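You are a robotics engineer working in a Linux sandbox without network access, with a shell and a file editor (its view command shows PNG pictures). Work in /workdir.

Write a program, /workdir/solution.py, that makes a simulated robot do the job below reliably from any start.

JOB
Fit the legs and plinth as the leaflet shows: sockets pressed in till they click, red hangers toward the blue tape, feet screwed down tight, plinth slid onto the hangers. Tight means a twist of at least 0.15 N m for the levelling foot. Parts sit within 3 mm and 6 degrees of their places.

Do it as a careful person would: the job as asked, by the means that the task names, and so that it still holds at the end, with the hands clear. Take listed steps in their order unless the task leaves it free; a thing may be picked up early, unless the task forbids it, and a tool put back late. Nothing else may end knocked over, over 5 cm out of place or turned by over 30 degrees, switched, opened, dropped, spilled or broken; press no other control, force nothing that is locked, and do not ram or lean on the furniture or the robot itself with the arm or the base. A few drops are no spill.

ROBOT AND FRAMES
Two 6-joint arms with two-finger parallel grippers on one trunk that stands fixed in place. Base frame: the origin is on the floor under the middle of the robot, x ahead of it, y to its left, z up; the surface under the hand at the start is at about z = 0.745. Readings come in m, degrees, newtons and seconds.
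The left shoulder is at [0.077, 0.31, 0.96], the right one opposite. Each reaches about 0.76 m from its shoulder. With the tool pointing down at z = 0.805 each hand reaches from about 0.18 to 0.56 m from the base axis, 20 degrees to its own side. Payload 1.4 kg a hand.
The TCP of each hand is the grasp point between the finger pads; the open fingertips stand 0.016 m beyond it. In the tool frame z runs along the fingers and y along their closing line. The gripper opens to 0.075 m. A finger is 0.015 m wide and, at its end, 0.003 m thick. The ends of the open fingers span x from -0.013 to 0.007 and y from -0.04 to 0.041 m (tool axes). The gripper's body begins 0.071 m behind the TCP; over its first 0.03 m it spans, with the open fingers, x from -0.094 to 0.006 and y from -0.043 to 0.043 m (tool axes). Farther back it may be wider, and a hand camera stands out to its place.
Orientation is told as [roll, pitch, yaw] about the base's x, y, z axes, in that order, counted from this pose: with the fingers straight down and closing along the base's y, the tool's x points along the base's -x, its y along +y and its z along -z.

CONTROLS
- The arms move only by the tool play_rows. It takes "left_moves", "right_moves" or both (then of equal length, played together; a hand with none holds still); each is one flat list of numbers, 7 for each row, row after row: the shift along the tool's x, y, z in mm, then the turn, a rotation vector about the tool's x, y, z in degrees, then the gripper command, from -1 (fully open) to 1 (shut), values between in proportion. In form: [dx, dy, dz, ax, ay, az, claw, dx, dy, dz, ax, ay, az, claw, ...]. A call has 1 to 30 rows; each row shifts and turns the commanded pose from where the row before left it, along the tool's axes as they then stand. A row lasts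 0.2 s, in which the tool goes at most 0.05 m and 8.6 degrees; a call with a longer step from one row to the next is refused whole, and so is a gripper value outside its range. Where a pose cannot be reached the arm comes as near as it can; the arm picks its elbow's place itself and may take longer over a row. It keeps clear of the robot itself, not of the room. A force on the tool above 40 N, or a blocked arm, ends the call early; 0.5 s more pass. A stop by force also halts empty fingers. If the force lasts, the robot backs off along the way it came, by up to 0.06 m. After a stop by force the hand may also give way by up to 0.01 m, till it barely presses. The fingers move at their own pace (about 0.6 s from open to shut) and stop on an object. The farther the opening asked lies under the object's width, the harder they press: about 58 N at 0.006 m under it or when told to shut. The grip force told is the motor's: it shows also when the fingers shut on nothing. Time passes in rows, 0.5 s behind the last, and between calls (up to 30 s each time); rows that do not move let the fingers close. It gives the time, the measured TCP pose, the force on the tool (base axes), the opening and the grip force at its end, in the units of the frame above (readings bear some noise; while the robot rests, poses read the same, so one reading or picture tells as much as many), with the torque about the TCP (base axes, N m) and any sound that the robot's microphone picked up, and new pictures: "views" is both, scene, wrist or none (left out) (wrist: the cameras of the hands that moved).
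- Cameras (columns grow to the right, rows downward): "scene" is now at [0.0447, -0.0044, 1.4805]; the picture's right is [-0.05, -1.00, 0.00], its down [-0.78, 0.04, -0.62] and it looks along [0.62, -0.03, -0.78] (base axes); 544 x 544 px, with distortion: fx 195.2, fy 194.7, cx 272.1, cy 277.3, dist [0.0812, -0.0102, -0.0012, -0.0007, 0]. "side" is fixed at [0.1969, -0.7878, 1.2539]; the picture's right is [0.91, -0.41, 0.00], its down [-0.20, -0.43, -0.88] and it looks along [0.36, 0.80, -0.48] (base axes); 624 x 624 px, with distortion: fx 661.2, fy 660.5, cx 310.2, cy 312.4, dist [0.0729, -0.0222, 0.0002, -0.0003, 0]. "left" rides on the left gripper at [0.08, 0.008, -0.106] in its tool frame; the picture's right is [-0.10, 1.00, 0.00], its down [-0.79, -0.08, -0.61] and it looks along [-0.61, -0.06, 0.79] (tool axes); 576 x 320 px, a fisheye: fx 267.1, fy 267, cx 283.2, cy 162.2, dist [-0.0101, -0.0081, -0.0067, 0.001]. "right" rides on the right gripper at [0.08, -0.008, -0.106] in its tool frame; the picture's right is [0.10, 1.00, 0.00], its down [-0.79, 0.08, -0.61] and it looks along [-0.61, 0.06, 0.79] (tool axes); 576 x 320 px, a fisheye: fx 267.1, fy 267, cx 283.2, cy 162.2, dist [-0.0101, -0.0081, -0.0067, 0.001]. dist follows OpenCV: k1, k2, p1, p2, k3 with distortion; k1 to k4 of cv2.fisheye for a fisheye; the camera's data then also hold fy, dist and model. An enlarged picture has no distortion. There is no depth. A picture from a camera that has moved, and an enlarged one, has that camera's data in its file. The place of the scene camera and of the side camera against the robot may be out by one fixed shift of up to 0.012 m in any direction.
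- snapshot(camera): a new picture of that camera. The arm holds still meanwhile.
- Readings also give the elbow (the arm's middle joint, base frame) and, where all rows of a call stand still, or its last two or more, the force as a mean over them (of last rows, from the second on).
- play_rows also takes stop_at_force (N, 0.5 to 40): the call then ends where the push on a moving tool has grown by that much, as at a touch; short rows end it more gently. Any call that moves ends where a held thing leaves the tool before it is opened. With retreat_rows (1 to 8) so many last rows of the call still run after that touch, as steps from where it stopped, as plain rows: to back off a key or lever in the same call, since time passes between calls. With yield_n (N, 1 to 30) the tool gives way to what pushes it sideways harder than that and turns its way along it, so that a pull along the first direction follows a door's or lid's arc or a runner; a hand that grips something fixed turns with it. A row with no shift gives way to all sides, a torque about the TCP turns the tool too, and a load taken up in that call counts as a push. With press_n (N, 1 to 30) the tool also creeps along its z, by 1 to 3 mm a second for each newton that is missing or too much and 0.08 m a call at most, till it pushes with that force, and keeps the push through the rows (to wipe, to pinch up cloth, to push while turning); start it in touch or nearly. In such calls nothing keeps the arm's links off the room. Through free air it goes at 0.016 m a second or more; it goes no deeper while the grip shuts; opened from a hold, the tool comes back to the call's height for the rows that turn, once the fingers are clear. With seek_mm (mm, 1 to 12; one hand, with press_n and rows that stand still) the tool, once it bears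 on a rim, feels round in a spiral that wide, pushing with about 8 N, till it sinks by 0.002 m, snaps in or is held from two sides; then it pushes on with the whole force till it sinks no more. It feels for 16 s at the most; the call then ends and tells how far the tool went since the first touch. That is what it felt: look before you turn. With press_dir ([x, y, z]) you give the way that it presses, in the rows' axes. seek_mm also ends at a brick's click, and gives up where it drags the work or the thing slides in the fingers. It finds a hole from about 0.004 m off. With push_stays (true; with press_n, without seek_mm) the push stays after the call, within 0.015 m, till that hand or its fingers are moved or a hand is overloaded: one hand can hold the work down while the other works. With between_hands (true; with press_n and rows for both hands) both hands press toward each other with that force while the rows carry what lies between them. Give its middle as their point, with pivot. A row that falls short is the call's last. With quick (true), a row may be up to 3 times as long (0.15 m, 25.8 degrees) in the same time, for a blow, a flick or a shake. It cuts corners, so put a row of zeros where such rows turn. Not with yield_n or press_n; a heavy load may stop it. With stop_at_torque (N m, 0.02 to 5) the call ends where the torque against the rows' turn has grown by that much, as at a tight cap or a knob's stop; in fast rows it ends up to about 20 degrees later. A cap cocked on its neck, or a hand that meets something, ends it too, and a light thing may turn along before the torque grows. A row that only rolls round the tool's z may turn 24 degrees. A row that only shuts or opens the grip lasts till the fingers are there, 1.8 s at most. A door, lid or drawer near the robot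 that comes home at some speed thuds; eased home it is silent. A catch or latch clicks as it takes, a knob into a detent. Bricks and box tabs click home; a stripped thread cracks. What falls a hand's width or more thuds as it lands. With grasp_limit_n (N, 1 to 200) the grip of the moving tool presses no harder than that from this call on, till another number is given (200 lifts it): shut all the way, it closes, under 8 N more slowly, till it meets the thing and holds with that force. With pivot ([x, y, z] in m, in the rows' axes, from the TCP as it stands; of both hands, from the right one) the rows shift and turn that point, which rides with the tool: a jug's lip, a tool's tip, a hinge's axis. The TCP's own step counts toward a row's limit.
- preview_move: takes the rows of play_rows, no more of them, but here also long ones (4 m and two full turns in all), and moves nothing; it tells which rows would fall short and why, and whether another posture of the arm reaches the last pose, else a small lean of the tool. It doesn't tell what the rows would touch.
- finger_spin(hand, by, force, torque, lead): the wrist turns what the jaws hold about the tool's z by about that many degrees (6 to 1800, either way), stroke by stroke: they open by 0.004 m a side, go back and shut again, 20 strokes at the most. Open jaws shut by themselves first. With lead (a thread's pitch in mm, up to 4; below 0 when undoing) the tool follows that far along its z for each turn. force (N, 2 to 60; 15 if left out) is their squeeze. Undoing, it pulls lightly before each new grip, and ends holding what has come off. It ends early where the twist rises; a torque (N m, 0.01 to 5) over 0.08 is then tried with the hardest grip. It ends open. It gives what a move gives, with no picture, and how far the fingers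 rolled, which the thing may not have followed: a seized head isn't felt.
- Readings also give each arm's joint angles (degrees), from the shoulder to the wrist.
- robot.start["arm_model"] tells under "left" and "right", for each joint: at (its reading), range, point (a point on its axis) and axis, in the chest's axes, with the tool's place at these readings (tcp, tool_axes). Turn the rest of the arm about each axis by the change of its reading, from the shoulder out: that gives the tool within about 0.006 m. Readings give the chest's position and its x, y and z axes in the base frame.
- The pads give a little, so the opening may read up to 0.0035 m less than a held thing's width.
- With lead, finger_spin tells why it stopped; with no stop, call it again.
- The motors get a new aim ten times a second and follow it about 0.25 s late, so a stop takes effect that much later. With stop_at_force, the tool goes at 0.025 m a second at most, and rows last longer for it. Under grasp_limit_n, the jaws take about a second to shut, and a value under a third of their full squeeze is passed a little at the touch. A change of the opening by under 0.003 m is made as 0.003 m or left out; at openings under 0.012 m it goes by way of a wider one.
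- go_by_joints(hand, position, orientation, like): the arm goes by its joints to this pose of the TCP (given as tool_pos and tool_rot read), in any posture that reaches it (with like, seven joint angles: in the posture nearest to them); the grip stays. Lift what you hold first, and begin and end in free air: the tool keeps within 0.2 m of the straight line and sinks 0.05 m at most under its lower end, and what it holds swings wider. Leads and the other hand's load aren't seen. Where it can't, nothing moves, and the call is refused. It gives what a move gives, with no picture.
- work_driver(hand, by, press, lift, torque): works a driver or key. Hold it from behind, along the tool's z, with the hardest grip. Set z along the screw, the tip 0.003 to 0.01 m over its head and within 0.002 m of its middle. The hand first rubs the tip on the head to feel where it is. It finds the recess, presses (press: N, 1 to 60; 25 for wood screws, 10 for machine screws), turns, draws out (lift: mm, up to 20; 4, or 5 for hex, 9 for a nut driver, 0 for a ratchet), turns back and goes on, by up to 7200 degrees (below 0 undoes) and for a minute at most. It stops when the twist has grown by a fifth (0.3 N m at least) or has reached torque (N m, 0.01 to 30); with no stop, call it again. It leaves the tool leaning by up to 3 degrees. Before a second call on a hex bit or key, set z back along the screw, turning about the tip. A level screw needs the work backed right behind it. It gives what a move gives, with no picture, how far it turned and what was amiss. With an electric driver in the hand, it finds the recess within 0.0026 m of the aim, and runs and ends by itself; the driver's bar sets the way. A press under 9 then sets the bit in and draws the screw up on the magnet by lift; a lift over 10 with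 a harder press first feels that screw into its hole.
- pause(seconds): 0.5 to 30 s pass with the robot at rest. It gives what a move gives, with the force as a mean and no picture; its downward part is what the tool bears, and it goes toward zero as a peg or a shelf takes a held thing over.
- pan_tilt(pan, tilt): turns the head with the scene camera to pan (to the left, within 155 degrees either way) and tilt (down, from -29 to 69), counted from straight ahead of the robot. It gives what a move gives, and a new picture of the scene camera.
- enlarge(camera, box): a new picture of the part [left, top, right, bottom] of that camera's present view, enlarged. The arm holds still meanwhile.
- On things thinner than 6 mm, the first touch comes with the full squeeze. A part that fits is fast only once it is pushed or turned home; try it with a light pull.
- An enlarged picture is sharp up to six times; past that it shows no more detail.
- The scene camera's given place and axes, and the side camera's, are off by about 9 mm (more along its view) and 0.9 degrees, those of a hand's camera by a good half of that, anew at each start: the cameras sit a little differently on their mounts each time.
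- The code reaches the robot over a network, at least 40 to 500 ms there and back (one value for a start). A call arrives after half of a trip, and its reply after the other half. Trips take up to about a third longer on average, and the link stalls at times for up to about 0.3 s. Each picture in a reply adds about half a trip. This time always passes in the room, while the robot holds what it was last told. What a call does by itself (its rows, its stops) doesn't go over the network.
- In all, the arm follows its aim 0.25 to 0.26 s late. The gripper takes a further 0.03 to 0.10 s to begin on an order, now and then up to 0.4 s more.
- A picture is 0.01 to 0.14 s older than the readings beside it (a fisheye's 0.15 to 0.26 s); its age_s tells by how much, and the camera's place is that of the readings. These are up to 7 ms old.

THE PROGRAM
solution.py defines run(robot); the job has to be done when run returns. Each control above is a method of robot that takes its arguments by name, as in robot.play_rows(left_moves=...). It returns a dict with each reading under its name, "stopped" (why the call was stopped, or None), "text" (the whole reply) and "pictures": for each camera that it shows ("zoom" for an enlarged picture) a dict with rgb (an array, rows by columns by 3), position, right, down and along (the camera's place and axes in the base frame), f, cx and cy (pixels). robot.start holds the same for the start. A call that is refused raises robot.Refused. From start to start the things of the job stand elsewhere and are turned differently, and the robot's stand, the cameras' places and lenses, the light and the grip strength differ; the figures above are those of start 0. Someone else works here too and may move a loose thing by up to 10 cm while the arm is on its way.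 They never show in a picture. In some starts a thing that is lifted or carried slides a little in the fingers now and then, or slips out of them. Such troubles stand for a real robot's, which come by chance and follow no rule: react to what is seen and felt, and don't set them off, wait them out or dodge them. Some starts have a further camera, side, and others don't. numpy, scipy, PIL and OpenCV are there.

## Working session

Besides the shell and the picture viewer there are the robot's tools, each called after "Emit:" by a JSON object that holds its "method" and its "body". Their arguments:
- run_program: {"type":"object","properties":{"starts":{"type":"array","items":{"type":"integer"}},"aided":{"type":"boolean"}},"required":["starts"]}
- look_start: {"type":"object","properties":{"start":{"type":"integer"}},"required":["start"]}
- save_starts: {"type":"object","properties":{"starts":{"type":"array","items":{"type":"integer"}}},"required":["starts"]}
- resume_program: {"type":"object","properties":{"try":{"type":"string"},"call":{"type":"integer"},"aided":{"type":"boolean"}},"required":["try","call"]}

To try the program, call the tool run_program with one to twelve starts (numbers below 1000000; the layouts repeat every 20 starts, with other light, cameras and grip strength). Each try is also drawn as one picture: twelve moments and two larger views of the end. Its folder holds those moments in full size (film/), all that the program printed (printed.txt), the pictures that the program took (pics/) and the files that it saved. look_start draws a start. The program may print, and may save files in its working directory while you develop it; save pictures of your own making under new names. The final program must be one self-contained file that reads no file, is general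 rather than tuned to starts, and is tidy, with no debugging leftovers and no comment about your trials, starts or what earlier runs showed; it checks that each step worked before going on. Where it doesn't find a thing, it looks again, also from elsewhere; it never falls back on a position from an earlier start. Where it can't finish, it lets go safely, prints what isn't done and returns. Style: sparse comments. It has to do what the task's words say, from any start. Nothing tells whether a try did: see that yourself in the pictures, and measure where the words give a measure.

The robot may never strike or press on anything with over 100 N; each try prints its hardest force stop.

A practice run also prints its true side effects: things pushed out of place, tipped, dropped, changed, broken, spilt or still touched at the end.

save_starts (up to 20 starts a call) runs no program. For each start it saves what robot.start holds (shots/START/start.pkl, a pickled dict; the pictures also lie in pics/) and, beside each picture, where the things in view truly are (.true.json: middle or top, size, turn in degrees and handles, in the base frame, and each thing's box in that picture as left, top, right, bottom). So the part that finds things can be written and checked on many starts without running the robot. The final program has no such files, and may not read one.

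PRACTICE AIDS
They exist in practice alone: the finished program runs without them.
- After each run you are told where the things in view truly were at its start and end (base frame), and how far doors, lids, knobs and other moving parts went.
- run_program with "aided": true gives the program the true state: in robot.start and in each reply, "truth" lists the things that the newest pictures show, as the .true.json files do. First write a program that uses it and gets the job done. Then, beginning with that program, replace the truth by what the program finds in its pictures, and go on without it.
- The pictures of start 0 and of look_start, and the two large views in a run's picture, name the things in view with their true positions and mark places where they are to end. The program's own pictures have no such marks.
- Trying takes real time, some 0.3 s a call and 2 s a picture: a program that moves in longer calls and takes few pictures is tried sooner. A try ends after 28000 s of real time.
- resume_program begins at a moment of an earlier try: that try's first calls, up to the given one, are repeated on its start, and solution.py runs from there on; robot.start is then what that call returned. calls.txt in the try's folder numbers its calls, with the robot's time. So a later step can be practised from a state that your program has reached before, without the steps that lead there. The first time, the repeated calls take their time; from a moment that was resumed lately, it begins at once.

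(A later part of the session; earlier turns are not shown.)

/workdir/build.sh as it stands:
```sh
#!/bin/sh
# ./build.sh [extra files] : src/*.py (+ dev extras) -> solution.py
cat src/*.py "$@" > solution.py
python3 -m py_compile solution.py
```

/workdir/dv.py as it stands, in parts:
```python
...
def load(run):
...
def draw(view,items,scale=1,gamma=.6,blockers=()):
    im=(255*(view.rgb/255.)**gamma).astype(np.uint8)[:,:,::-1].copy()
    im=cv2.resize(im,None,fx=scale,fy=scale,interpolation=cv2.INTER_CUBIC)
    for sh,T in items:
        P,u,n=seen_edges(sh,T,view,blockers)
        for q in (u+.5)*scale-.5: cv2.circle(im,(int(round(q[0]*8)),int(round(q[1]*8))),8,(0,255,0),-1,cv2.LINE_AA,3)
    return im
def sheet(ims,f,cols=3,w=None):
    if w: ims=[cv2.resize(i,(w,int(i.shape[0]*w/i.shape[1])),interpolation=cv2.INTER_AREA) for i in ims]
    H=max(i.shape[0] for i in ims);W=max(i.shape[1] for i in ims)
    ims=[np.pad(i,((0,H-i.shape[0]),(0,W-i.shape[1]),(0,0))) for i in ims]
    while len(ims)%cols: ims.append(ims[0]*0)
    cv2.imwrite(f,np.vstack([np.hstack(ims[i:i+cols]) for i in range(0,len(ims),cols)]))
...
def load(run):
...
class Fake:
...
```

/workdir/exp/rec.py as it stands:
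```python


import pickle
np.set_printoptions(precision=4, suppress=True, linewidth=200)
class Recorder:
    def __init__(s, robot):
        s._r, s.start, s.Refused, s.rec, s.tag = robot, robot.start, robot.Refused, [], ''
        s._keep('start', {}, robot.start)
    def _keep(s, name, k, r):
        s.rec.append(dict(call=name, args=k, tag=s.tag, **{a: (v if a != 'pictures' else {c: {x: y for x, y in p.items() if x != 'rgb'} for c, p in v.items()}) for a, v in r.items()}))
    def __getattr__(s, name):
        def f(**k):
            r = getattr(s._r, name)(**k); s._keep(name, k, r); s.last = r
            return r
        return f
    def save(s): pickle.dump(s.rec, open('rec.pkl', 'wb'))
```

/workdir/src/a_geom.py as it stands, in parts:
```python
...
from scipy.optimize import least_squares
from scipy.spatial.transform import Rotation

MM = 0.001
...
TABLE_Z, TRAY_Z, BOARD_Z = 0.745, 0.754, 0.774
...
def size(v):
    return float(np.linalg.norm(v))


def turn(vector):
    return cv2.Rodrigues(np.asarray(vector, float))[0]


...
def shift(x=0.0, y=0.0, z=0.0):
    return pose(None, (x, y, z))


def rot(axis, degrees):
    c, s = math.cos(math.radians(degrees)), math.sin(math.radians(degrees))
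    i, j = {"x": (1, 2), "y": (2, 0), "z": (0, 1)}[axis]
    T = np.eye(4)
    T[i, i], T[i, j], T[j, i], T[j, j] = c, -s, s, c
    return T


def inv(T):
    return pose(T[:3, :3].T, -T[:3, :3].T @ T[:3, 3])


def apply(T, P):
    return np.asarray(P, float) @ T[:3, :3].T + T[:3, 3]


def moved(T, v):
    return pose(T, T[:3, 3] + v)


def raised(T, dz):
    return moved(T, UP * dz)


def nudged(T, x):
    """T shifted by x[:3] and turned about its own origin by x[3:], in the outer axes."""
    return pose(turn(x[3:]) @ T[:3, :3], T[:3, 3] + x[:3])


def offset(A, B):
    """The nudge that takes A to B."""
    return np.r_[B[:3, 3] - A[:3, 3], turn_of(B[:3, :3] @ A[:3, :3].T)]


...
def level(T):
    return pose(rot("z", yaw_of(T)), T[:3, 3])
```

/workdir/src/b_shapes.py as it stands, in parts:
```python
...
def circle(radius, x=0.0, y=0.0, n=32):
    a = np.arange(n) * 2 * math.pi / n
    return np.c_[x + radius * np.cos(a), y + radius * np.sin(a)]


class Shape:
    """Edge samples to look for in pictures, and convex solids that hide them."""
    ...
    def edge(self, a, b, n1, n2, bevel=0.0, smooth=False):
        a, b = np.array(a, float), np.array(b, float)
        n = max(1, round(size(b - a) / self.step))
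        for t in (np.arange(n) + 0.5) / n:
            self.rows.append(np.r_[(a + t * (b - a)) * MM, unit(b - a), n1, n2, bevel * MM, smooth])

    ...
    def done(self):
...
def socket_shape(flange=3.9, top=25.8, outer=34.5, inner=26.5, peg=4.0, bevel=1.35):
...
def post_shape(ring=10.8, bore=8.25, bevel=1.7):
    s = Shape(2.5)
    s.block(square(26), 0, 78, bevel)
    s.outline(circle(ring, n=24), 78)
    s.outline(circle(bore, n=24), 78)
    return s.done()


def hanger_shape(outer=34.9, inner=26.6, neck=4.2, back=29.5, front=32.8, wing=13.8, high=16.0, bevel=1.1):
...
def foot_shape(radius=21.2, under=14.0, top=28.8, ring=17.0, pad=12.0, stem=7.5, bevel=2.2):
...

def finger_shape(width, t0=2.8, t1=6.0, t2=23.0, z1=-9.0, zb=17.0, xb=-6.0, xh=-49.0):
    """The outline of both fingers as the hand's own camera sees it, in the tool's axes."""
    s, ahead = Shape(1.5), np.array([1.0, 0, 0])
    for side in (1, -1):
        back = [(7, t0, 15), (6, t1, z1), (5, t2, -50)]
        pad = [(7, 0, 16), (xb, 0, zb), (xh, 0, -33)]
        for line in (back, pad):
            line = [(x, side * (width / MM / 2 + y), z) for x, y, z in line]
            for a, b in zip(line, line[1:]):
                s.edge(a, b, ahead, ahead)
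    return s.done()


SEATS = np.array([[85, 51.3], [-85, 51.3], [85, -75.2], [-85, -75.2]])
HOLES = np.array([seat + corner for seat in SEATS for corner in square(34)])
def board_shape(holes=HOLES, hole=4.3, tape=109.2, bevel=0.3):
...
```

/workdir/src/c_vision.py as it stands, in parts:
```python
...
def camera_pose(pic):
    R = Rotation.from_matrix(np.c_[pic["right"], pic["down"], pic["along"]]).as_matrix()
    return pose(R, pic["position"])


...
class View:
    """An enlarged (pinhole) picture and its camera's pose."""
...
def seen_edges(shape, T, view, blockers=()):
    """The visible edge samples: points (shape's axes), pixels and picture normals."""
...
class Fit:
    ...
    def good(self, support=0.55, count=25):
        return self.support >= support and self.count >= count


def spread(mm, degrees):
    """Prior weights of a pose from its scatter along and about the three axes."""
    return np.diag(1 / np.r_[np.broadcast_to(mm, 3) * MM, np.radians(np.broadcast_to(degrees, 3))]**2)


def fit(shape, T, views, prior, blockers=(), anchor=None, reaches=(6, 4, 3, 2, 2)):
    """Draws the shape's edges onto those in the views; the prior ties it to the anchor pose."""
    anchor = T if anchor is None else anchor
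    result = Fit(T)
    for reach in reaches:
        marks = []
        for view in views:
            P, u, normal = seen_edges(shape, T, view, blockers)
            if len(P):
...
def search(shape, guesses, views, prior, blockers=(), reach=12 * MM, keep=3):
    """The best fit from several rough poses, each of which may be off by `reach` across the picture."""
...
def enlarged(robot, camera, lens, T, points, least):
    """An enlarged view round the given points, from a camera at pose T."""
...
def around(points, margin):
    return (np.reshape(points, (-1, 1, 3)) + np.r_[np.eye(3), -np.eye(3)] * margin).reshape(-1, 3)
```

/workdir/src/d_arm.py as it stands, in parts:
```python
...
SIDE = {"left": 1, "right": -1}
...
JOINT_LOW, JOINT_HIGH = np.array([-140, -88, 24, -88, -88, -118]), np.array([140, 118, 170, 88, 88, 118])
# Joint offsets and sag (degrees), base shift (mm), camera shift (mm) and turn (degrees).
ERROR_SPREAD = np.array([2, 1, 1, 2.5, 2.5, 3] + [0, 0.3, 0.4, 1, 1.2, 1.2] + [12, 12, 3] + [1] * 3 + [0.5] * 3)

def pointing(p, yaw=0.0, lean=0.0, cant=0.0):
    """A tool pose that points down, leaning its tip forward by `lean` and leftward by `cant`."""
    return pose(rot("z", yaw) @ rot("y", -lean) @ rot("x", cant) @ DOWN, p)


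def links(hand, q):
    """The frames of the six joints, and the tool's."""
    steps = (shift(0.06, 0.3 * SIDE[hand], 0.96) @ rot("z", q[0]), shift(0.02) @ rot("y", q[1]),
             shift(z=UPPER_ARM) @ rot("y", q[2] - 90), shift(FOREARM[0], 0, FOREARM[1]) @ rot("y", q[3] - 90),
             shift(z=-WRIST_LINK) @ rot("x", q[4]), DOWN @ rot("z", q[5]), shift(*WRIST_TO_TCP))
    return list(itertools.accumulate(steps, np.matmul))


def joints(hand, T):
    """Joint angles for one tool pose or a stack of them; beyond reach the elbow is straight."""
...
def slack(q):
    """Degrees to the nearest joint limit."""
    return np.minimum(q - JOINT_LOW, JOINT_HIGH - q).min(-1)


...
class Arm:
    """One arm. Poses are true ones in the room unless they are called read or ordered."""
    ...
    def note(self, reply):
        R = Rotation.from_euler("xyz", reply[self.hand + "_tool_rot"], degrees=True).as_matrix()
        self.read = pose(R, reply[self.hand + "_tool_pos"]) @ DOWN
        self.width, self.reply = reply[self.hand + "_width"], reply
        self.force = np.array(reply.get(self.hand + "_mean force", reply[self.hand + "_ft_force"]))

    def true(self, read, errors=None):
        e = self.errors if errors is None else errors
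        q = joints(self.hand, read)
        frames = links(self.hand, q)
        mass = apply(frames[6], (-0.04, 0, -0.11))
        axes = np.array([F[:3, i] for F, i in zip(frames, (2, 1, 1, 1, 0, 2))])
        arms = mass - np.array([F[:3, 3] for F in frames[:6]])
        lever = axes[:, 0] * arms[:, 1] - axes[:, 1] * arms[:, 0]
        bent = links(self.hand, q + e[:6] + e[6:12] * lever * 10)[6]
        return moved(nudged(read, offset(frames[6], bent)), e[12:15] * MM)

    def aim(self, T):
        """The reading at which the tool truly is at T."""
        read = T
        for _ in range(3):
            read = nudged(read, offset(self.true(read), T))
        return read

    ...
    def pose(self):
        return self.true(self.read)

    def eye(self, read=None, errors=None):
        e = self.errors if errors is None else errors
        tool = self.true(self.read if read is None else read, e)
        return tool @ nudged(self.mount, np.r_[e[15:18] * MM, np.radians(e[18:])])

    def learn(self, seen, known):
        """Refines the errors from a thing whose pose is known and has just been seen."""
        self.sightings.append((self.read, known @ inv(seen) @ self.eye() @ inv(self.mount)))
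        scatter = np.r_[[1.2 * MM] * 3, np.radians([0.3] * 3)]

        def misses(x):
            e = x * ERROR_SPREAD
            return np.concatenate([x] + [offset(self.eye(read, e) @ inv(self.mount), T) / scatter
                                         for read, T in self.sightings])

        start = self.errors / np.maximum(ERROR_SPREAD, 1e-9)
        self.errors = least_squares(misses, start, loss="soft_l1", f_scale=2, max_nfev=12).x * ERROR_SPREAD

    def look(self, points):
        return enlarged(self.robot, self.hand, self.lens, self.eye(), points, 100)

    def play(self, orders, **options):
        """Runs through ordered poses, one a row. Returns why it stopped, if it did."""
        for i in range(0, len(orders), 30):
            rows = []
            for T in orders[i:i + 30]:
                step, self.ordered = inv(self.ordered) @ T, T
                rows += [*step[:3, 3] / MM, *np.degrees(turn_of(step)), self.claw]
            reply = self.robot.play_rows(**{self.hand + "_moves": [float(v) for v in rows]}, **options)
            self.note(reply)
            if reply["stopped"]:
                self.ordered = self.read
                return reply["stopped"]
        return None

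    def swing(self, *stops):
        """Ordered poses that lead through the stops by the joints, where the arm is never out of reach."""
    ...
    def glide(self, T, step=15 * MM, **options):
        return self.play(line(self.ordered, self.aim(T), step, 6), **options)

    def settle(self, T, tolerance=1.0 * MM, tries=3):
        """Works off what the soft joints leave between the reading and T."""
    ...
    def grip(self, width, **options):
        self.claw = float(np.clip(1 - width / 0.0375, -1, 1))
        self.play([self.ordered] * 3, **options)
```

```bash
cd /workdir; python3 - <<'E'
s=open('src/b_shapes.py').read()
a=s.index('def finger_shape');b=s.index('SEATS = np.array')
s=s[:a]+'''def finger_shape(width):
    """The outline of both fingers as the hand's own camera sees it, in the tool's axes."""
    s, ahead = Shape(1.5), np.array([1.0, 0, 0])
    back = [(7, 3.05, 14.5), (7.1, 7.55, -11.1), (7.3, 23.65, -50)]
    pad = [(7, 0, 16), (-3.85, 0, 16), (-17.6, 0, 0), (-29.7, 0, -19.8)]
    for side, outline in itertools.product((1, -1), (back, pad)):
        corners = [(x, side * (width / MM / 2 + y), z) for x, y, z in outline]
        for a, b in zip(corners, corners[1:]):
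            s.edge(a, b, ahead, ahead)
    return s.done()


'''+s[b:]
open('src/b_shapes.py','w').write(s)
E
cat > t13.py <<'E'
from dv import *
BOARD=board_shape();ims=[]
for run in sorted(glob.glob('runs/009_*')):
    rec=load(run[5:]);arms={h:Arm(Fake(rec[0]),h) for h in SIDE}
    t=[t for r in rec if r['call']=='snapshot' for t in r['truth'] if 'floor' in t['name']][0]
    B0=pose(rot('z',t['yaw']),[*t['centre'][:2],BOARD_Z])
    p=[r for r in rec if r['tag']=='sb' and r['call']=='enlarge'][0]['pictures']['zoom'];v=View(p,camera_pose(p))
    f=search(BOARD,[B0],[v],spread(20,2),reach=.025);B=pose(level(f.T),[*f.T[:2,3],BOARD_Z])
    print(run,'scene',round(f.support,2),offset(B0,f.T)*np.r_[[1000]*3,[57.3]*3])
    for h,a in arms.items():
        i=[i for i,r in enumerate(rec) if r['tag']=='finger' and r['call']=='enlarge' and r['args']['camera']==h][0]
        a.note(rec[i-1]);v=View(rec[i]['pictures']['zoom'],a.mount)
        f=search(finger_shape(a.width),[pose(None,v.T[:3,2]*d*MM) for d in range(-27,28,3)],[v],spread(10,.3),reach=.016,keep=5)
        a.mount=inv(f.T)@a.mount;print(' ',h,'fingers',f.T[:3,3]/MM,round(f.support,2))
        for i,r in enumerate(rec):
            if r['tag']=='board' and r['call']=='enlarge' and r['args']['camera']==h:
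                a.note(rec[i-1]);v=View(r['pictures']['zoom'],a.eye());t=time.time()
                g=[nudged(B,np.r_[v.T[:3,2]*d,0,0,math.radians(y)]) for y in(-6,-3,0,3,6) for d in(-.008,0,.008)]
                f=search(BOARD,g,[v],spread(20,4),reach=.03,keep=4);t1=time.time()
                pre=offset(a.pose,B@inv(f.T)@a.pose)*np.r_[[1000]*3,[57.3]*3]
                a.learn(f.T,B)
                print('    %.2f %d'%(f.support,f.count),np.round(pre,1),'%.2f %.2f'%(t1-t,time.time()-t1))
                if f.support<.7: ims.append(draw(v,[(BOARD,f.T)]))
        print('   ',np.round(a.errors,1))
if ims: sheet(ims[:12],'/tmp/a.png',4,400)
E
python3 t13.py
```

```text
runs/009_start41 scene 1.0 [ 9.5136 18.4022  1.7998  0.9252 -0.8182  0.1927]
  left fingers [  7.4894  -0.5906 -11.9796] 0.96
    0.98 342 [ 9.5 21.1 -2.5  2.2  0.2 -2.8] 0.13 0.07
    [ 1.1  0.   0.1  0.8 -0.5  4.1  0.  -0.  -0.  -0.1 -0.  -0.   5.9  8.2  0.1 -0.   0.1 -0.   0.   0.   0.1]
  right fingers [-4.7409 -1.5159 -3.2738] 1.0
    0.95 382 [ 5.1  7.2 -6.6 -2.8  3.9  4.1] 0.15 0.06
    0.94 378 [ 6.1 -0.6  0.6 -0.5  0.3 -0.1] 0.14 0.10
    [ 0.4  0.4 -0.3  3.8 -0.7 -4.   0.  -0.2  0.2 -0.1 -0.   0.  23.  14.7  0.1  0.3 -0.6  0.1 -0.   0.3  0.2]
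runs/009_start42 scene 1.0 [ 4.1231  8.8986 -8.2559  0.4759 -0.5088 -0.1381]
  left fingers [-11.0773  -1.8983  -1.0429] 0.99
    0.95 388 [ 7.5 14.2 -1.3  1.1  0.1 -0.2] 0.15 0.05
    0.98 380 [-4.2 -2.1 -1.6 -0.3  0.3  0.2] 0.14 0.07
    [ 0.1 -0.   0.1  0.4  0.8 -0.  -0.  -0.  -0.1  0.1 -0.  -0.   5.8  9.3 -0.  -0.5 -0.5 -0.   0.1 -0.1  0.3]
  right fingers [ 2.5121  2.3089 -5.343 ] 0.99
    0.92 367 [ 5.6  9.2  2.7  1.3 -1.7 -3.6] 0.15 0.05
    0.88 362 [-0.4  2.7 -1.   0.5 -0.4 -0.5] 0.15 0.08
    0.96 354 [-1.7  0.5 -0.3 -0.4 -0.1  0.9] 0.14 0.09
    0.88 337 [-0.   2.3 -0.6  0.1 -0.9  0.2] 0.11 0.12
    0.85 407 [-0.9  0.9  0.2 -0.1 -0.  -0.1] 0.16 0.12
    [-0.6 -0.1  0.1 -1.8  0.3  2.9  0.   0.1 -0.  -0.3  0.2 -0.1 -5.1  9.6 -0.  -0.3  0.3  0.3  0.1 -0.2 -0.1]
runs/009_start43 scene 1.0 [ 3.6848 -3.4    13.3314  0.1484 -0.7814 -0.475 ]
  left fingers [ 4.1394 -0.9611 -0.0237] 1.0
    0.95 397 [ 8.7 -4.6 -0.7  1.6 -2.  -4.5] 0.17 0.06
    0.95 375 [-0.9  1.8  0.6 -0.  -0.1 -0.1] 0.16 0.06
    0.93 371 [-1.   0.3 -0.1  0.4 -0.2  0. ] 0.16 0.09
    1.00 344 [-0.4  0.1  0.1  0.2 -0.  -0.2] 0.13 0.09
    0.93 342 [-0.1 -1.5  0.4 -0.1  0.1 -0.3] 0.10 0.15
    0.79 407 [ 0.4  0.2  0.2 -0.  -0.1  0. ] 0.16 0.17
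    [-1.3 -0.1  0.1 -0.9  2.6  3.3  0.   0.  -0.1 -0.4  0.4 -0.   5.3 -4.   0.8 -0.8 -0.1  0.1  0.   0.1  0.1]
  right fingers [ 5.3332 -6.696  -6.6782] 0.99
    0.91 407 [  8.3 -12.5   0.1  -3.3   2.1  -0.9] 0.19 0.05
    0.96 359 [-0.6 -1.6 -0.5 -0.5  0.  -0. ] 0.17 0.06
    0.88 407 [-0.2 -1.3  0.4 -0.5  0.1 -0.3] 0.18 0.09
    0.96 365 [0.5 1.3 0.1 0.4 0.2 0.2] 0.15 0.10
    0.85 351 [-0.2  0.2  0.5  0.1 -0.1  0. ] 0.11 0.14
    0.88 407 [ 1.3 -0.1  0.1  0.1 -0.2 -0. ] 0.17 0.13
    [-0.7  0.2  0.4  3.2 -1.2  0.4  0.   0.  -0.1 -0.3 -0.2 -0.  14.4  3.   0.5 -0.2  0.1 -0.  -0.1 -0.1 -0. ]
runs/009_start44 scene 1.0 [ 3.6432  0.6099  8.0162 -0.5119  0.1716  0.3243]
  left fingers [-11.7845  -4.5247   5.9877] 0.97
    0.92 407 [ 6.1  5.2 -1.2  2.7  2.6  1.5] 0.18 0.05
    0.93 391 [-0.4  3.  -0.7 -0.1  0.3 -0.1] 0.15 0.06
    0.91 407 [-0.4  0.2  0.1  1.   0.1  0. ] 0.16 0.10
    0.99 395 [ 2.3  1.2 -0.2  0.  -0.1 -0.3] 0.14 0.12
    0.90 381 [0.9 0.1 2.  0.3 0.1 0. ] 0.18 0.11
    0.90 407 [ 1.3  0.4  0.2 -0.  -0.1  0.3] 0.17 0.13
    [ 0.6  0.3  0.4  2.8  1.  -0.9 -0.   0.1 -0.2 -0.4 -0.4  0.  15.6 -5.9 -0.2 -1.3 -0.1  0.2  0.1  0.2 -0. ]
  right fingers [ 1.8371 -6.783   1.6831] 1.0
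    0.96 364 [ 7.6 -6.3 -2.6 -1.7  0.9  1.6] 0.17 0.06
    0.94 388 [-1.5  1.8  0.5 -0.4  0.6 -0. ] 0.16 0.10
    1.00 359 [-0.7 -0.3 -1.2 -0.1  0.2  0.4] 0.15 0.09
    0.90 349 [ 0.7  0.9  1.5 -0.5 -0.1  0.2] 0.16 0.14
    0.83 396 [ 0.8 -0.7 -0.5  0.1 -0.2 -0.1] 0.17 0.11
    [ 0.6  0.1  0.1  1.3 -0.6 -1.2  0.   0.  -0.1 -0.4 -0.4 -0.  15.  -1.  -0.2 -0.7 -0.   0.3 -0.1 -0.1 -0. ]
runs/009_start55 scene 1.0 [-4.4047 -2.0375  5.8041 -0.2872 -0.4677  0.556 ]
  left fingers [ 7.482   3.1254 -3.859 ] 1.0
    0.95 390 [-7.3 -7.2 -1.  -1.8 -1.   1.7] 0.17 0.06
    0.98 360 [-2.5  1.   0.5 -0.7  0.  -0.2] 0.15 0.06
    0.95 407 [-0.3  0.6  0.1  0.5 -0.1  0.3] 0.16 0.08
    1.00 337 [ 0.8  1.   0.1  0.5 -0.1 -0.4] 0.13 0.12
    0.87 313 [ 0.2 -0.6  1.4 -0.  -0.4  0.1] 0.10 0.17
    0.87 404 [ 0.3  0.7 -0.   0.  -0.1 -0.1] 0.17 0.13
    [  0.8  -0.3   0.3  -2.3  -0.7  -0.7   0.    0.1  -0.1  -0.4  -0.3   0.  -14.5  -3.3   0.6  -0.6   0.1   0.1   0.1   0.4  -0.1]
  right fingers [-1.9056  0.5092  0.3783] 1.0
    0.89 386 [-9.7 10.2 -1.2  1.5 -4.1 -0. ] 0.17 0.06
    0.88 371 [-0.4 -1.5  0.4  0.1  0.2  0.1] 0.14 0.07
    0.90 407 [-0.1  0.2  0.8 -0.1  0.1  0.1] 0.15 0.07
    0.97 346 [-0.2 -0.8 -0.5 -0.3  0.   0.3] 0.13 0.11
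    0.88 320 [ 0.1  0.5  2.2 -0.4 -0.2  0.2] 0.10 0.11
    0.79 407 [ 0.6 -0.1  0.5  0.1 -0.1 -0.2] 0.17 0.17
    [  1.4  -0.2  -0.   -3.1  -2.2   1.2  -0.    0.    0.   -0.5  -0.4  -0.1 -14.2  -4.   -0.2  -0.3   0.2   0.2   0.1  -0.1  -0. ]
runs/009_start8 scene 1.0 [ -7.1178 -13.1537   0.2091  -0.371    0.2057   0.343 ]
  left fingers [ 5.6269 -2.4849 -5.1967] 1.0
    0.96 378 [-7.5 -8.5  0.2  1.3  1.8 -3.7] 0.15 0.05
    0.94 372 [ 2.2 -0.1 -0.6  0.  -0.4  0.3] 0.17 0.08
    0.99 356 [ 0.9  2.1 -0.8  0.6  0.1  0.2] 0.14 0.12
    0.92 346 [ 0.8  1.1 -0.6 -0.1 -0.3  0.2] 0.11 0.15
    0.80 407 [ 0.1 -0.2 -0.8 -0.1  0.1  0. ] 0.17 0.11
    [  0.4  -0.   -0.1   1.3  -0.2   3.9  -0.   -0.1  -0.   -0.4  -0.3   0.   -2.5 -16.2   0.7  -0.    0.1  -0.2  -0.    0.1   0. ]
  right fingers [-14.5527   2.018    6.327 ] 1.0
    0.97 404 [-7.7 -4.4 -0.4 -0.3 -4.5 -0.2] 0.19 0.07
    0.99 391 [-0.8 -0.8  0.9 -0.1 -0.1  0.1] 0.16 0.05
    0.96 401 [-1.3 -2.2  0.4 -0.2  0.  -0.2] 0.16 0.08
    0.99 370 [-0.4 -0.6  1.   0.3  0.1  0.2] 0.14 0.12
    0.96 367 [ 0.4 -0.4  0.4 -0.1 -0.1 -0. ] 0.11 0.11
    0.86 407 [ 0.4 -0.3 -0.4  0.   0.  -0.1] 0.16 0.14
    [  0.8  -0.2   0.2  -3.3  -2.7   1.1  -0.    0.   -0.   -0.4  -0.4  -0.  -19.6 -11.6   0.9  -0.    0.2  -0.3   0.   -0.1  -0.1]
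```

```bash
cd /workdir
python3 - <<'E'
s=open('src/d_arm.py').read()
s=s.replace('''# Joint offsets and sag (degrees), base shift (mm), camera shift (mm) and turn (degrees).
ERROR_SPREAD = np.array([2, 1, 1, 2.5, 2.5, 3] + [0, 0.3, 0.4, 1, 1.2, 1.2] + [12, 12, 3] + [1] * 3 + [0.5] * 3)''',
'''# Joint offsets and sag (degrees), base shift (mm), tool shift (mm) and tool turn (degrees).
ERROR_SPREAD = np.array([2, 0.7, 0.7, 2.5, 2.5, 3] + [0.01, 0.2, 0.3, 0.7, 0.7, 0.7] + [12, 12, 3] + [1] * 3 + [0.4] * 3)''')
a=s.index("        bent = links(");b=s.index("    def aim(")
s=s[:a]+'''        bent = links(self.hand, q + e[:6] + e[6:12] * lever * 10)[6]
        return moved(nudged(read, offset(frames[6], bent)), e[12:15] * MM) @ pose(turn(np.radians(e[18:])), e[15:18] * MM)

'''+s[b:]
a=s.index("    def eye(");b=s.index("    def play(")
s=s[:a]+'''    def learn(self, seen, known):
        """Refines the errors from a thing whose pose is known and has just been seen."""
        self.sightings.append((self.read, known @ inv(seen) @ self.pose))
        scatter = np.r_[[1.2 * MM] * 3, np.radians([0.3] * 3)]

        def misses(x):
            return np.concatenate([x] + [offset(self.true(read, x * ERROR_SPREAD), T) / scatter
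                                         for read, T in self.sightings])

        best = least_squares(misses, self.errors / ERROR_SPREAD, loss="soft_l1", f_scale=2, max_nfev=12)
        self.errors = best.x * ERROR_SPREAD

    def look(self, points):
        return enlarged(self.robot, self.hand, self.lens, self.pose @ self.mount, points, 100)

    def blocker(self):
        return hand_solids(self.width), self.pose, 1 * MM

'''+s[b:]
open('src/d_arm.py','w').write(s)

s=open('src/a_geom.py').read()
s=s.replace("from scipy.spatial.transform","from scipy.spatial import ConvexHull\nfrom scipy.spatial.transform")
open('src/a_geom.py','w').write(s)

s=open('src/b_shapes.py').read()
s=s.replace('''SEATS = np.array''','''def hull(points):
    planes = np.unique(ConvexHull(np.array(points) * MM).equations.round(6), axis=0)
    return planes * [1, 1, 1, -1]


# Slices through a finger: z, how far it reaches toward -x, and its thickness.
FINGER = [(16, -4, 3), (0, -18, 5.5), (-11, -27, 7.6), (-33, -49, 17), (-50, -90, 24), (-62, -97, 24)]


def hand_solids(width):
    half = width / MM / 2
    solids = [hull([(x, side * (half + y), z) for z, far, thick in piece for x in (7.2, far) for y in (0, thick)])
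              for side in (1, -1) for piece in (FINGER[:3], FINGER[2:4], FINGER[3:])]
    return solids + [hull(list(itertools.product((-94, 9), (-50, 50), (-54, -90))))]


def hand_balls(hand, width):
    """Centres and radii of balls that cover the hand, in the tool's axes."""
    z, far, thick = np.array(FINGER[::-1]).T
    balls = []
    for height in (16, 11, 5, -2, -11, -20, -30, -40, -50, -60):
        end, back = np.interp(height, z, far), np.interp(height, z, thick)
        for x in np.linspace(7, end, 2 + int((7 - end) / 11)):
            out = max(3, back * min(1, 1.25 - (7 - x) / (7 - end) * 0.75))
            balls += [(x, side * (width / MM / 2 + y), height, 0) for side in (1, -1) for y in (0, out)]
    balls += [(x, y, -74, 12) for x in (-84, -58, -32, -4) for y in (-35, -12, 12, 35)]
    balls += [(-44, 0, height, 31) for height in (-105, -135, -165, -195)]
    balls += [(x, 0, -123, 8) for x in (0, 20, 40, 60)]
    balls += [(88, 9 if hand == "left" else -9, -118, 20), (-84, 0, -96, 16), (-44, 0, -170, 60)]
    balls = np.array(balls) * MM
    return balls[:, :3], balls[:, 3]


SEATS = np.array''')
open('src/b_shapes.py','w').write(s)

s=open('src/c_vision.py').read()
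a=s.index("def spread(");b=s.index("def fit(")
s=s[:a]+'''def spread(mm, degrees, frame=None, T=None):
    """Prior weights of a pose T from its scatter along and about the room's axes, or those of a frame."""
    weights = np.diag(1 / np.r_[np.broadcast_to(mm, 3) * MM, np.radians(np.broadcast_to(degrees, 3))]**2)
    if frame is None:
        return weights
    R, J = frame[:3, :3].T, np.zeros((6, 6))
    J[:3, :3] = J[3:, 3:] = R
    J[:3, 3:] = R @ np.cross(np.eye(3), frame[:3, 3] - T[:3, 3]).T
    return J.T @ weights @ J


'''+s[b:]
open('src/c_vision.py','w').write(s)
E
cat > exp/log.py <<'E'


LOG=open('log.txt','w');DBG=[0]
def log(*a):
    print(*[np.round(x,2) if isinstance(x,(np.ndarray,float)) else x for x in a],file=LOG,flush=True)
def mmdeg(x): return x*np.r_[[1000]*3,[57.3]*3]
def show(name,view,items,blockers=()):
    im=(255*(view.rgb/255.)**.6).astype(np.uint8)[:,:,::-1].copy()
    for k,(sh,T) in enumerate(items):
        P,u,n=seen_edges(sh,T,view,blockers)
        for q in u: cv2.circle(im,(int(round(q[0]*8)),int(round(q[1]*8))),8,[(0,255,0),(0,255,255),(255,0,255)][k%3],-1,cv2.LINE_AA,3)
    DBG[0]+=1;cv2.putText(im,f'{DBG[0]} {name}',(4,22),0,.7,(255,255,0),2)
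    cv2.imwrite(f'dbg_{DBG[0]:03d}_{name.replace(" ","_")}.jpg',im,[1,85]);return DBG[0]
E
cat > exp/common.py <<'E'


BOARD=board_shape();SOCKET,POST,HANGER,FOOT=socket_shape(),post_shape(),hanger_shape(),foot_shape()
SPEC={'socket':(SOCKET,34.5,16.5,range(0,360,90),8),'post':(POST,26,60,range(0,360,90),39),'hanger':(HANGER,34.9,12,(90,270),8),'foot':(FOOT,43,25,range(0,360,15),14.5)}
def viewpoint(target, distance, yaw, lean, cant=0):
    T = pointing((0,0,0), yaw, lean, cant)
    return moved(T, target - apply(T, np.array([.08,0,-.106]) + distance*np.array([-.37,0,.93])))
def home(a): return pointing((.3,.28*SIDE[a.hand],1.0),0,10)
def park(a): a.play(a.swing(pointing((.1,.53*SIDE[a.hand],.98),80*SIDE[a.hand])))
def said(a):
    t=a.reply['text'].split('\n');return [l for l in t if not l.startswith(('left_','right_','chest','head','clock','left j','right j'))]
def setup(r):
    arms={h:Arm(r,h) for h in SIDE}
    for a in arms.values(): park(a)
    truth=r.snapshot(camera='scene')['truth'];lens=r.last['pictures']['scene']
    t=[t for t in truth if 'floor' in t['name']][0]
    B0=pose(rot('z',t['yaw']),[*t['centre'][:2],BOARD_Z])
    for a in arms.values():
        s=SIDE[a.hand];n=0
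        for d,yaw,lean,cant,dx,dy in [(.24,-25,20,0,-.03,.02),(.24,35,15,0,-.05,.06),(.24,-85,20,0,-.05,0),(.25,-10,20,-25,-.03,.03),(.25,-25,38,0,.03,-.03)]:
            T=viewpoint(B0[:3,3]+[dx,dy*s,0],d,yaw*s,lean,cant*s)
            if slack(joints(a.hand,T))<0: continue
            a.play(a.swing(*([home(a)] if n==0 else []),T))
            if n==0:
                v=a.look(around(apply(a.pose,[[0,y,z] for y in(-.042,.042) for z in(16*MM,-20*MM)]),.012));v.T=a.mount
                f=search(finger_shape(a.width),[pose(None,v.T[:3,2]*d*MM) for d in range(-27,28,3)],[v],spread(10,.3),reach=.016,keep=5)
                a.mount=inv(f.T)@a.mount;log('fingers',f.support,f.T[:3,3]/MM)
            n+=1;v=a.look(around(apply(B0,BOARD.corners),.03))
            t=[t for t in r.snapshot(camera='scene')['truth'] if 'floor' in t['name']][0]
            B0=pose(rot('z',t['yaw']),[*t['centre'][:2],BOARD_Z])
            g=[nudged(B0,np.r_[v.T[:3,2]*d,0,0,math.radians(y)]) for y in(-6,-3,0,3,6) for d in(-.008,0,.008)]
            f=search(BOARD,g,[v],spread(20,4),[a.blocker()],reach=.03,keep=4);log('board',f.support,mmdeg(offset(B0,f.T)))
            if f.good(): a.learn(f.T,B0)
        a.play(a.swing(home(a)));park(a)
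    return arms,B0
def from_truth(r,kind,near):
    t=min([t for t in r.snapshot(camera='scene')['truth'] if kind in t['name']],key=lambda t:size(np.array(t['centre'][:2])-near))
    T=pose(rot('z',t['yaw']),t['centre'])@shift(0,-.0075*(kind=='hanger'),-SPEC[kind][4]*MM)
    return T
def grasp(kind,yaw,lean): return pointing((0,0,SPEC[kind][2]*MM),yaw,lean)@shift(-1*MM,0,-8*MM)
def choose(a,kind,X,goals,leans=range(0,50,5)):
    best=None
    for yaw in SPEC[kind][3]:
        for lean in leans:
            G=grasp(kind,yaw,lean)
            for Y in goals:
                s=min(slack(joints(a.hand,raised(Z@G,h))) for Z in(X,Y) for h in(0,.06))
                c=min(s,18)-abs(lean-10)*.3
                if best is None or c>best[0]: best=(c,G,Y,yaw,lean,s)
    log('choose',kind,best[3:]);return best[1],best[2]
def locate(a,kind,X,wide,name):
    sh=SPEC[kind][0];v=a.look(around(apply(X,sh.corners),.02 if wide else .008));bl=[a.blocker()]
    pr=spread(5,[3,3,5] if kind!='foot' else [3,3,.1])
    f=search(sh,[X@rot('z',y) for y in(-8,0,8)],[v],pr,bl,reach=.015) if wide else fit(sh,X,[v],pr,bl)
    log(name,kind,show(name,v,[(sh,f.T)],bl),f.support,f.count,mmdeg(offset(X,f.T)));return f.T
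def pick(r,a,kind,near,goals,**k):
    X=from_truth(r,kind,near);G,Y=choose(a,kind,X,goals,**k);w=SPEC[kind][1]*MM
    a.claw=1-(w+.016)/.0375
    a.play(a.swing(home(a),raised(X@G,.1),raised(X@G,.05)))
    X=from_truth(r,kind,X[:2,3]);X=locate(a,kind,X,True,'hover')
    a.glide(raised(X@G,.02));a.glide(X@G,8*MM);a.settle(X@G)
    X=locate(a,kind,X,False,'at');log('  off',mmdeg(offset(a.pose,X@G)));a.settle(X@G,1.5*MM)
    H=inv(a.pose)@X;H0=inv(G);H=pose(H0,[H[0,3],H0[1,3],H[2,3]])
    a.grip(0);log('  width',a.width*1000,a.reply[a.hand+'_grip_force'])
    a.glide(raised(a.pose,.08))
    return H,Y
def in_hand(a,kind,H,v,first=False):
    sh=SPEC[kind][0];X=a.pose@H;pr=spread([3,.7,3],[.7,4,.7 if kind!='foot' else .1],a.pose,X);bl=[a.blocker()]
    f=search(sh,[X],[v],pr,bl,reach=.004) if first else fit(sh,X,[v],pr,bl)
    log('  in hand',f.support,f.count,mmdeg(offset(H,inv(a.pose)@f.T)));return inv(a.pose)@f.T
def align(a,kind,H,tshape,TT,rel,heights,extra=()):
    """TT pose of target thing, rel = seated pose of the part in it"""
    sh=SPEC[kind][0]
    for i,h in enumerate(heights):
        T=raised(TT@rel,h)@inv(H)
        if i==0: a.play(a.swing(home(a),raised(T,.06),T))
        else: a.glide(T,6*MM);a.settle(T,.6*MM)
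        v=a.look(np.r_[around(apply(a.pose@H,sh.corners),.005),around((TT@rel)[:3,3],.06 if tshape is BOARD else .035),around(apply(TT,[0,0,.03]) if tshape is POST else (TT@rel)[:3,3],.02)])
        H=in_hand(a,kind,H,v,i==0);bl=[a.blocker(),(sh.solids,a.pose@H,1.5*MM),*extra]
        pr=spread(3,.5);f=search(tshape,[TT],[v],pr,bl,reach=.008) if i==0 else fit(tshape,TT,[v],pr,bl)
        log('  target',show('align '+kind,v,[(sh,a.pose@H),(tshape,f.T)],[a.blocker()]),f.support,f.count,mmdeg(offset(TT@rel,f.T@rel)),'part off',mmdeg(offset(f.T@rel,a.pose@H)));TT=f.T
    T=raised(TT@rel,heights[-1])@inv(H);a.settle(T,.6*MM);log('  final off',mmdeg(offset(TT@rel,a.pose@H)))
    return H,TT
def probe(a,H,goal,steps,limit=30):
    f0=a.force.copy()
    for dz in steps:
        st=a.play([raised(a.ordered,-dz*MM)]+[raised(a.ordered,-dz*MM)]*2)
        log('   step',dz,'off',mmdeg(offset(goal,a.pose@H)),'lag',offset(a.read,a.ordered)[:3]/MM,'F',a.force-f0,st or '',said(a) or '')
        if st or size(a.force-f0)>limit: break
def leave(a,kind):
    a.play([nudged(a.read,np.zeros(6))]);a.grip(SPEC[kind][1]*MM+.014);a.glide(raised(a.pose,.07))
E
cat > exp/e7.py <<'E'
def run(robot):
    r=Recorder(robot)
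    try: go(r)
    finally: r.save()
def go(r):
    arms,B=setup(r);L,R=arms['left'],arms['right']
    seat=shift(*SEATS[0]*MM)
    sym=lambda T:[T@rot('z',y) for y in range(0,360,90)]
    H,Y=pick(r,L,'socket',[.56,.30],sym(B@seat));rel=inv(B)@Y
    H,B1=align(L,'socket',H,BOARD,B,rel,[.035,.014])
    probe(L,H,B1@rel,[3]*5+[2]*15,32)
    v=L.look(around((B1@rel)[:3,3],.05));H=in_hand(L,'socket',H,v);show('pressed',v,[(SOCKET,L.pose@H)])
    leave(L,'socket');S=locate(L,'socket',B1@rel,False,'seated');S=B@seat
    H,Y=pick(r,L,'post',[.586,.393],sym(S@shift(z=.004)));rel=inv(S)@Y
    H,S1=align(L,'post',H,SOCKET,S,rel,[.04,.027])
    probe(L,H,S1@rel,[3]*10+[2]*10,30)
    v=L.look(around(apply(S1,[0,0,.04]),.06));H=in_hand(L,'post',H,v);show('pressed',v,[(POST,L.pose@H),(SOCKET,S1)])
    leave(L,'post');locate(L,'post',S1@rel,False,'seated');L.play(L.swing(home(L)));park(L)
    P=B@seat@shift(z=.004)
    X=from_truth(r,'foot',[.474,-.206])
    H,Y=pick(r,R,'foot',[.474,-.206],[P@shift(z=.064)@rot('z',y) for y in range(0,360,15)],leans=[15]);rel=inv(P)@Y
    H,P1=align(R,'foot',H,POST,P,rel,[.035,.02])
    probe(R,H,P1@rel,[2]*16,10)
    v=R.look(around(apply(P1,[0,0,.075]),.045));H=in_hand(R,'foot',H,v);show('pressed',v,[(FOOT,R.pose@H),(POST,P1)])
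    R.play([R.read]);C=(R.pose@H)[:3,3];T0=R.pose
    about=lambda T,d: pose(None,C)@rot('z',d)@pose(None,-C)@T
    log([(d,round(slack(joints('right',about(T0,d))))) for d in range(-120,121,30)])
    X=R.pose@H
    for k in range(8):
        R.grip(.052);R.play([R.aim(about(T0,d)) for d in (np.arange(0,41,8) if k==0 else np.arange(-40,41,8))])
        v=R.look(around(apply(P1,[0,0,.075]),.045));bl=[R.blocker()]
        f=fit(FOOT,X,[v],spread(3,[2,2,.1]),bl);X=f.T;g=fit(POST,P1,[v],spread(3,.5),bl+[(FOOT.solids,X,MM)])
        log('stroke',k,show('stroke',v,[(FOOT,X),(POST,g.T)],bl),f.support,g.support,mmdeg(offset(g.T@rel,X)))
        T0=raised(T0,X[2,3]-C[2]);C=np.r_[C[:2],X[2,3]]
        R.glide(about(T0,40));R.grip(0,grasp_limit_n=15);t0=np.array(R.reply['right_ft_torque'])
        st=R.play([R.aim(about(T0,d)) for d in np.arange(32,-41,-8)])
        log('   turned',st,R.width*1000,R.force,np.array(R.reply['right_ft_torque'])-t0,mmdeg(offset(R.read,R.ordered)),said(R))
    leave(R,'foot')
E
./build.sh exp/rec.py exp/log.py exp/common.py exp/e7.py
```

```text
(no output)
```

Emit:
{"method": "run_program", "body": {"starts": [18], "aided": true}}

```text
start 18: the program crashed; ended at 229 s after 173 calls; force stops 0; side effects: legset foot2 is still touched; picture: runs/010_start18/film.png
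truly, at the start (base frame, m): upturned unit floor middle [0.473, -0.005, 0.765], turned -91.0 degrees; square leg post middle [0.339, 0.39, 0.793], turned 134.0 degrees; square leg post middle [0.39, 0.442, 0.784], turned 133.0 degrees; square leg post middle [0.586, 0.393, 0.793], turned 164.0 degrees; square leg post middle [0.304, -0.033, 0.793], turned 73.0 degrees; plinth hanger middle [0.295, 0.027, 0.76], turned -155.0 degrees; plinth hanger middle [0.342, -0.32, 0.762], turned -159.0 degrees; short plinth middle [0.45, -0.386, 0.798], turned 179.0 degrees; knock in leg socket middle [0.56, 0.303, 0.773], turned -91.0 degrees; knock in leg socket middle [0.373, 0.207, 0.772], turned -159.0 degrees; knock in leg socket middle [0.379, 0.291, 0.772], turned 0.0 degrees; knock in leg socket middle [0.501, 0.392, 0.772], turned -25.0 degrees; levelling foot middle [0.554, -0.207, 0.769], turned -91.0 degrees; levelling foot middle [0.598, -0.319, 0.768], turned 149.0 degrees; levelling foot middle [0.474, -0.206, 0.769], turned -91.0 degrees; levelling foot middle [0.511, -0.33, 0.768], turned 158.0 degrees
truly, at the end (base frame, m): upturned unit floor middle [0.473, -0.007, 0.765], turned -91.0 degrees; square leg post middle [0.339, 0.389, 0.793], turned 134.0 degrees; square leg post middle [0.39, 0.442, 0.784], turned 133.0 degrees; square leg post middle [0.522, -0.094, 0.821], turned 179.0 degrees; square leg post middle [0.304, -0.033, 0.793], turned 73.0 degrees; plinth hanger middle [0.295, 0.027, 0.76], turned -155.0 degrees; plinth hanger middle [0.342, -0.32, 0.762], turned -159.0 degrees; short plinth middle [0.45, -0.386, 0.798], turned 179.0 degrees; knock in leg socket middle [0.523, -0.093, 0.786], turned -91.0 degrees; knock in leg socket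 middle [0.373, 0.207, 0.772], turned -159.0 degrees; knock in leg socket middle [0.379, 0.291, 0.772], turned 0.0 degrees; knock in leg socket middle [0.501, 0.392, 0.772], turned -25.0 degrees; levelling foot middle [0.554, -0.207, 0.769], turned -91.0 degrees; levelling foot middle [0.599, -0.319, 0.768], turned 149.0 degrees; levelling foot middle [0.519, -0.096, 0.871], turned 37.0 degrees; levelling foot middle [0.511, -0.331, 0.768], turned 158.0 degrees
Traceback (most recent call last):
  File "solution.py", line 747, in run
    try: go(r)
         ~~^^^
  File "solution.py", line 769, in go
    R.play([R.read]);C=(R.pose@H)[:3,3];T0=R.pose
    ~~~~~~^^^^^^^^^^
  File "solution.py", line 590, in play
    reply = self.robot.play_rows(**{self.hand + "_moves": [float(v) for v in rows]}, **options)
  File "solution.py", line 637, in f
    r = getattr(s._r, name)(**k); s._keep(name, k, r); s.last = r
Refused: row 1 steps farther than a row can; nothing moved
```

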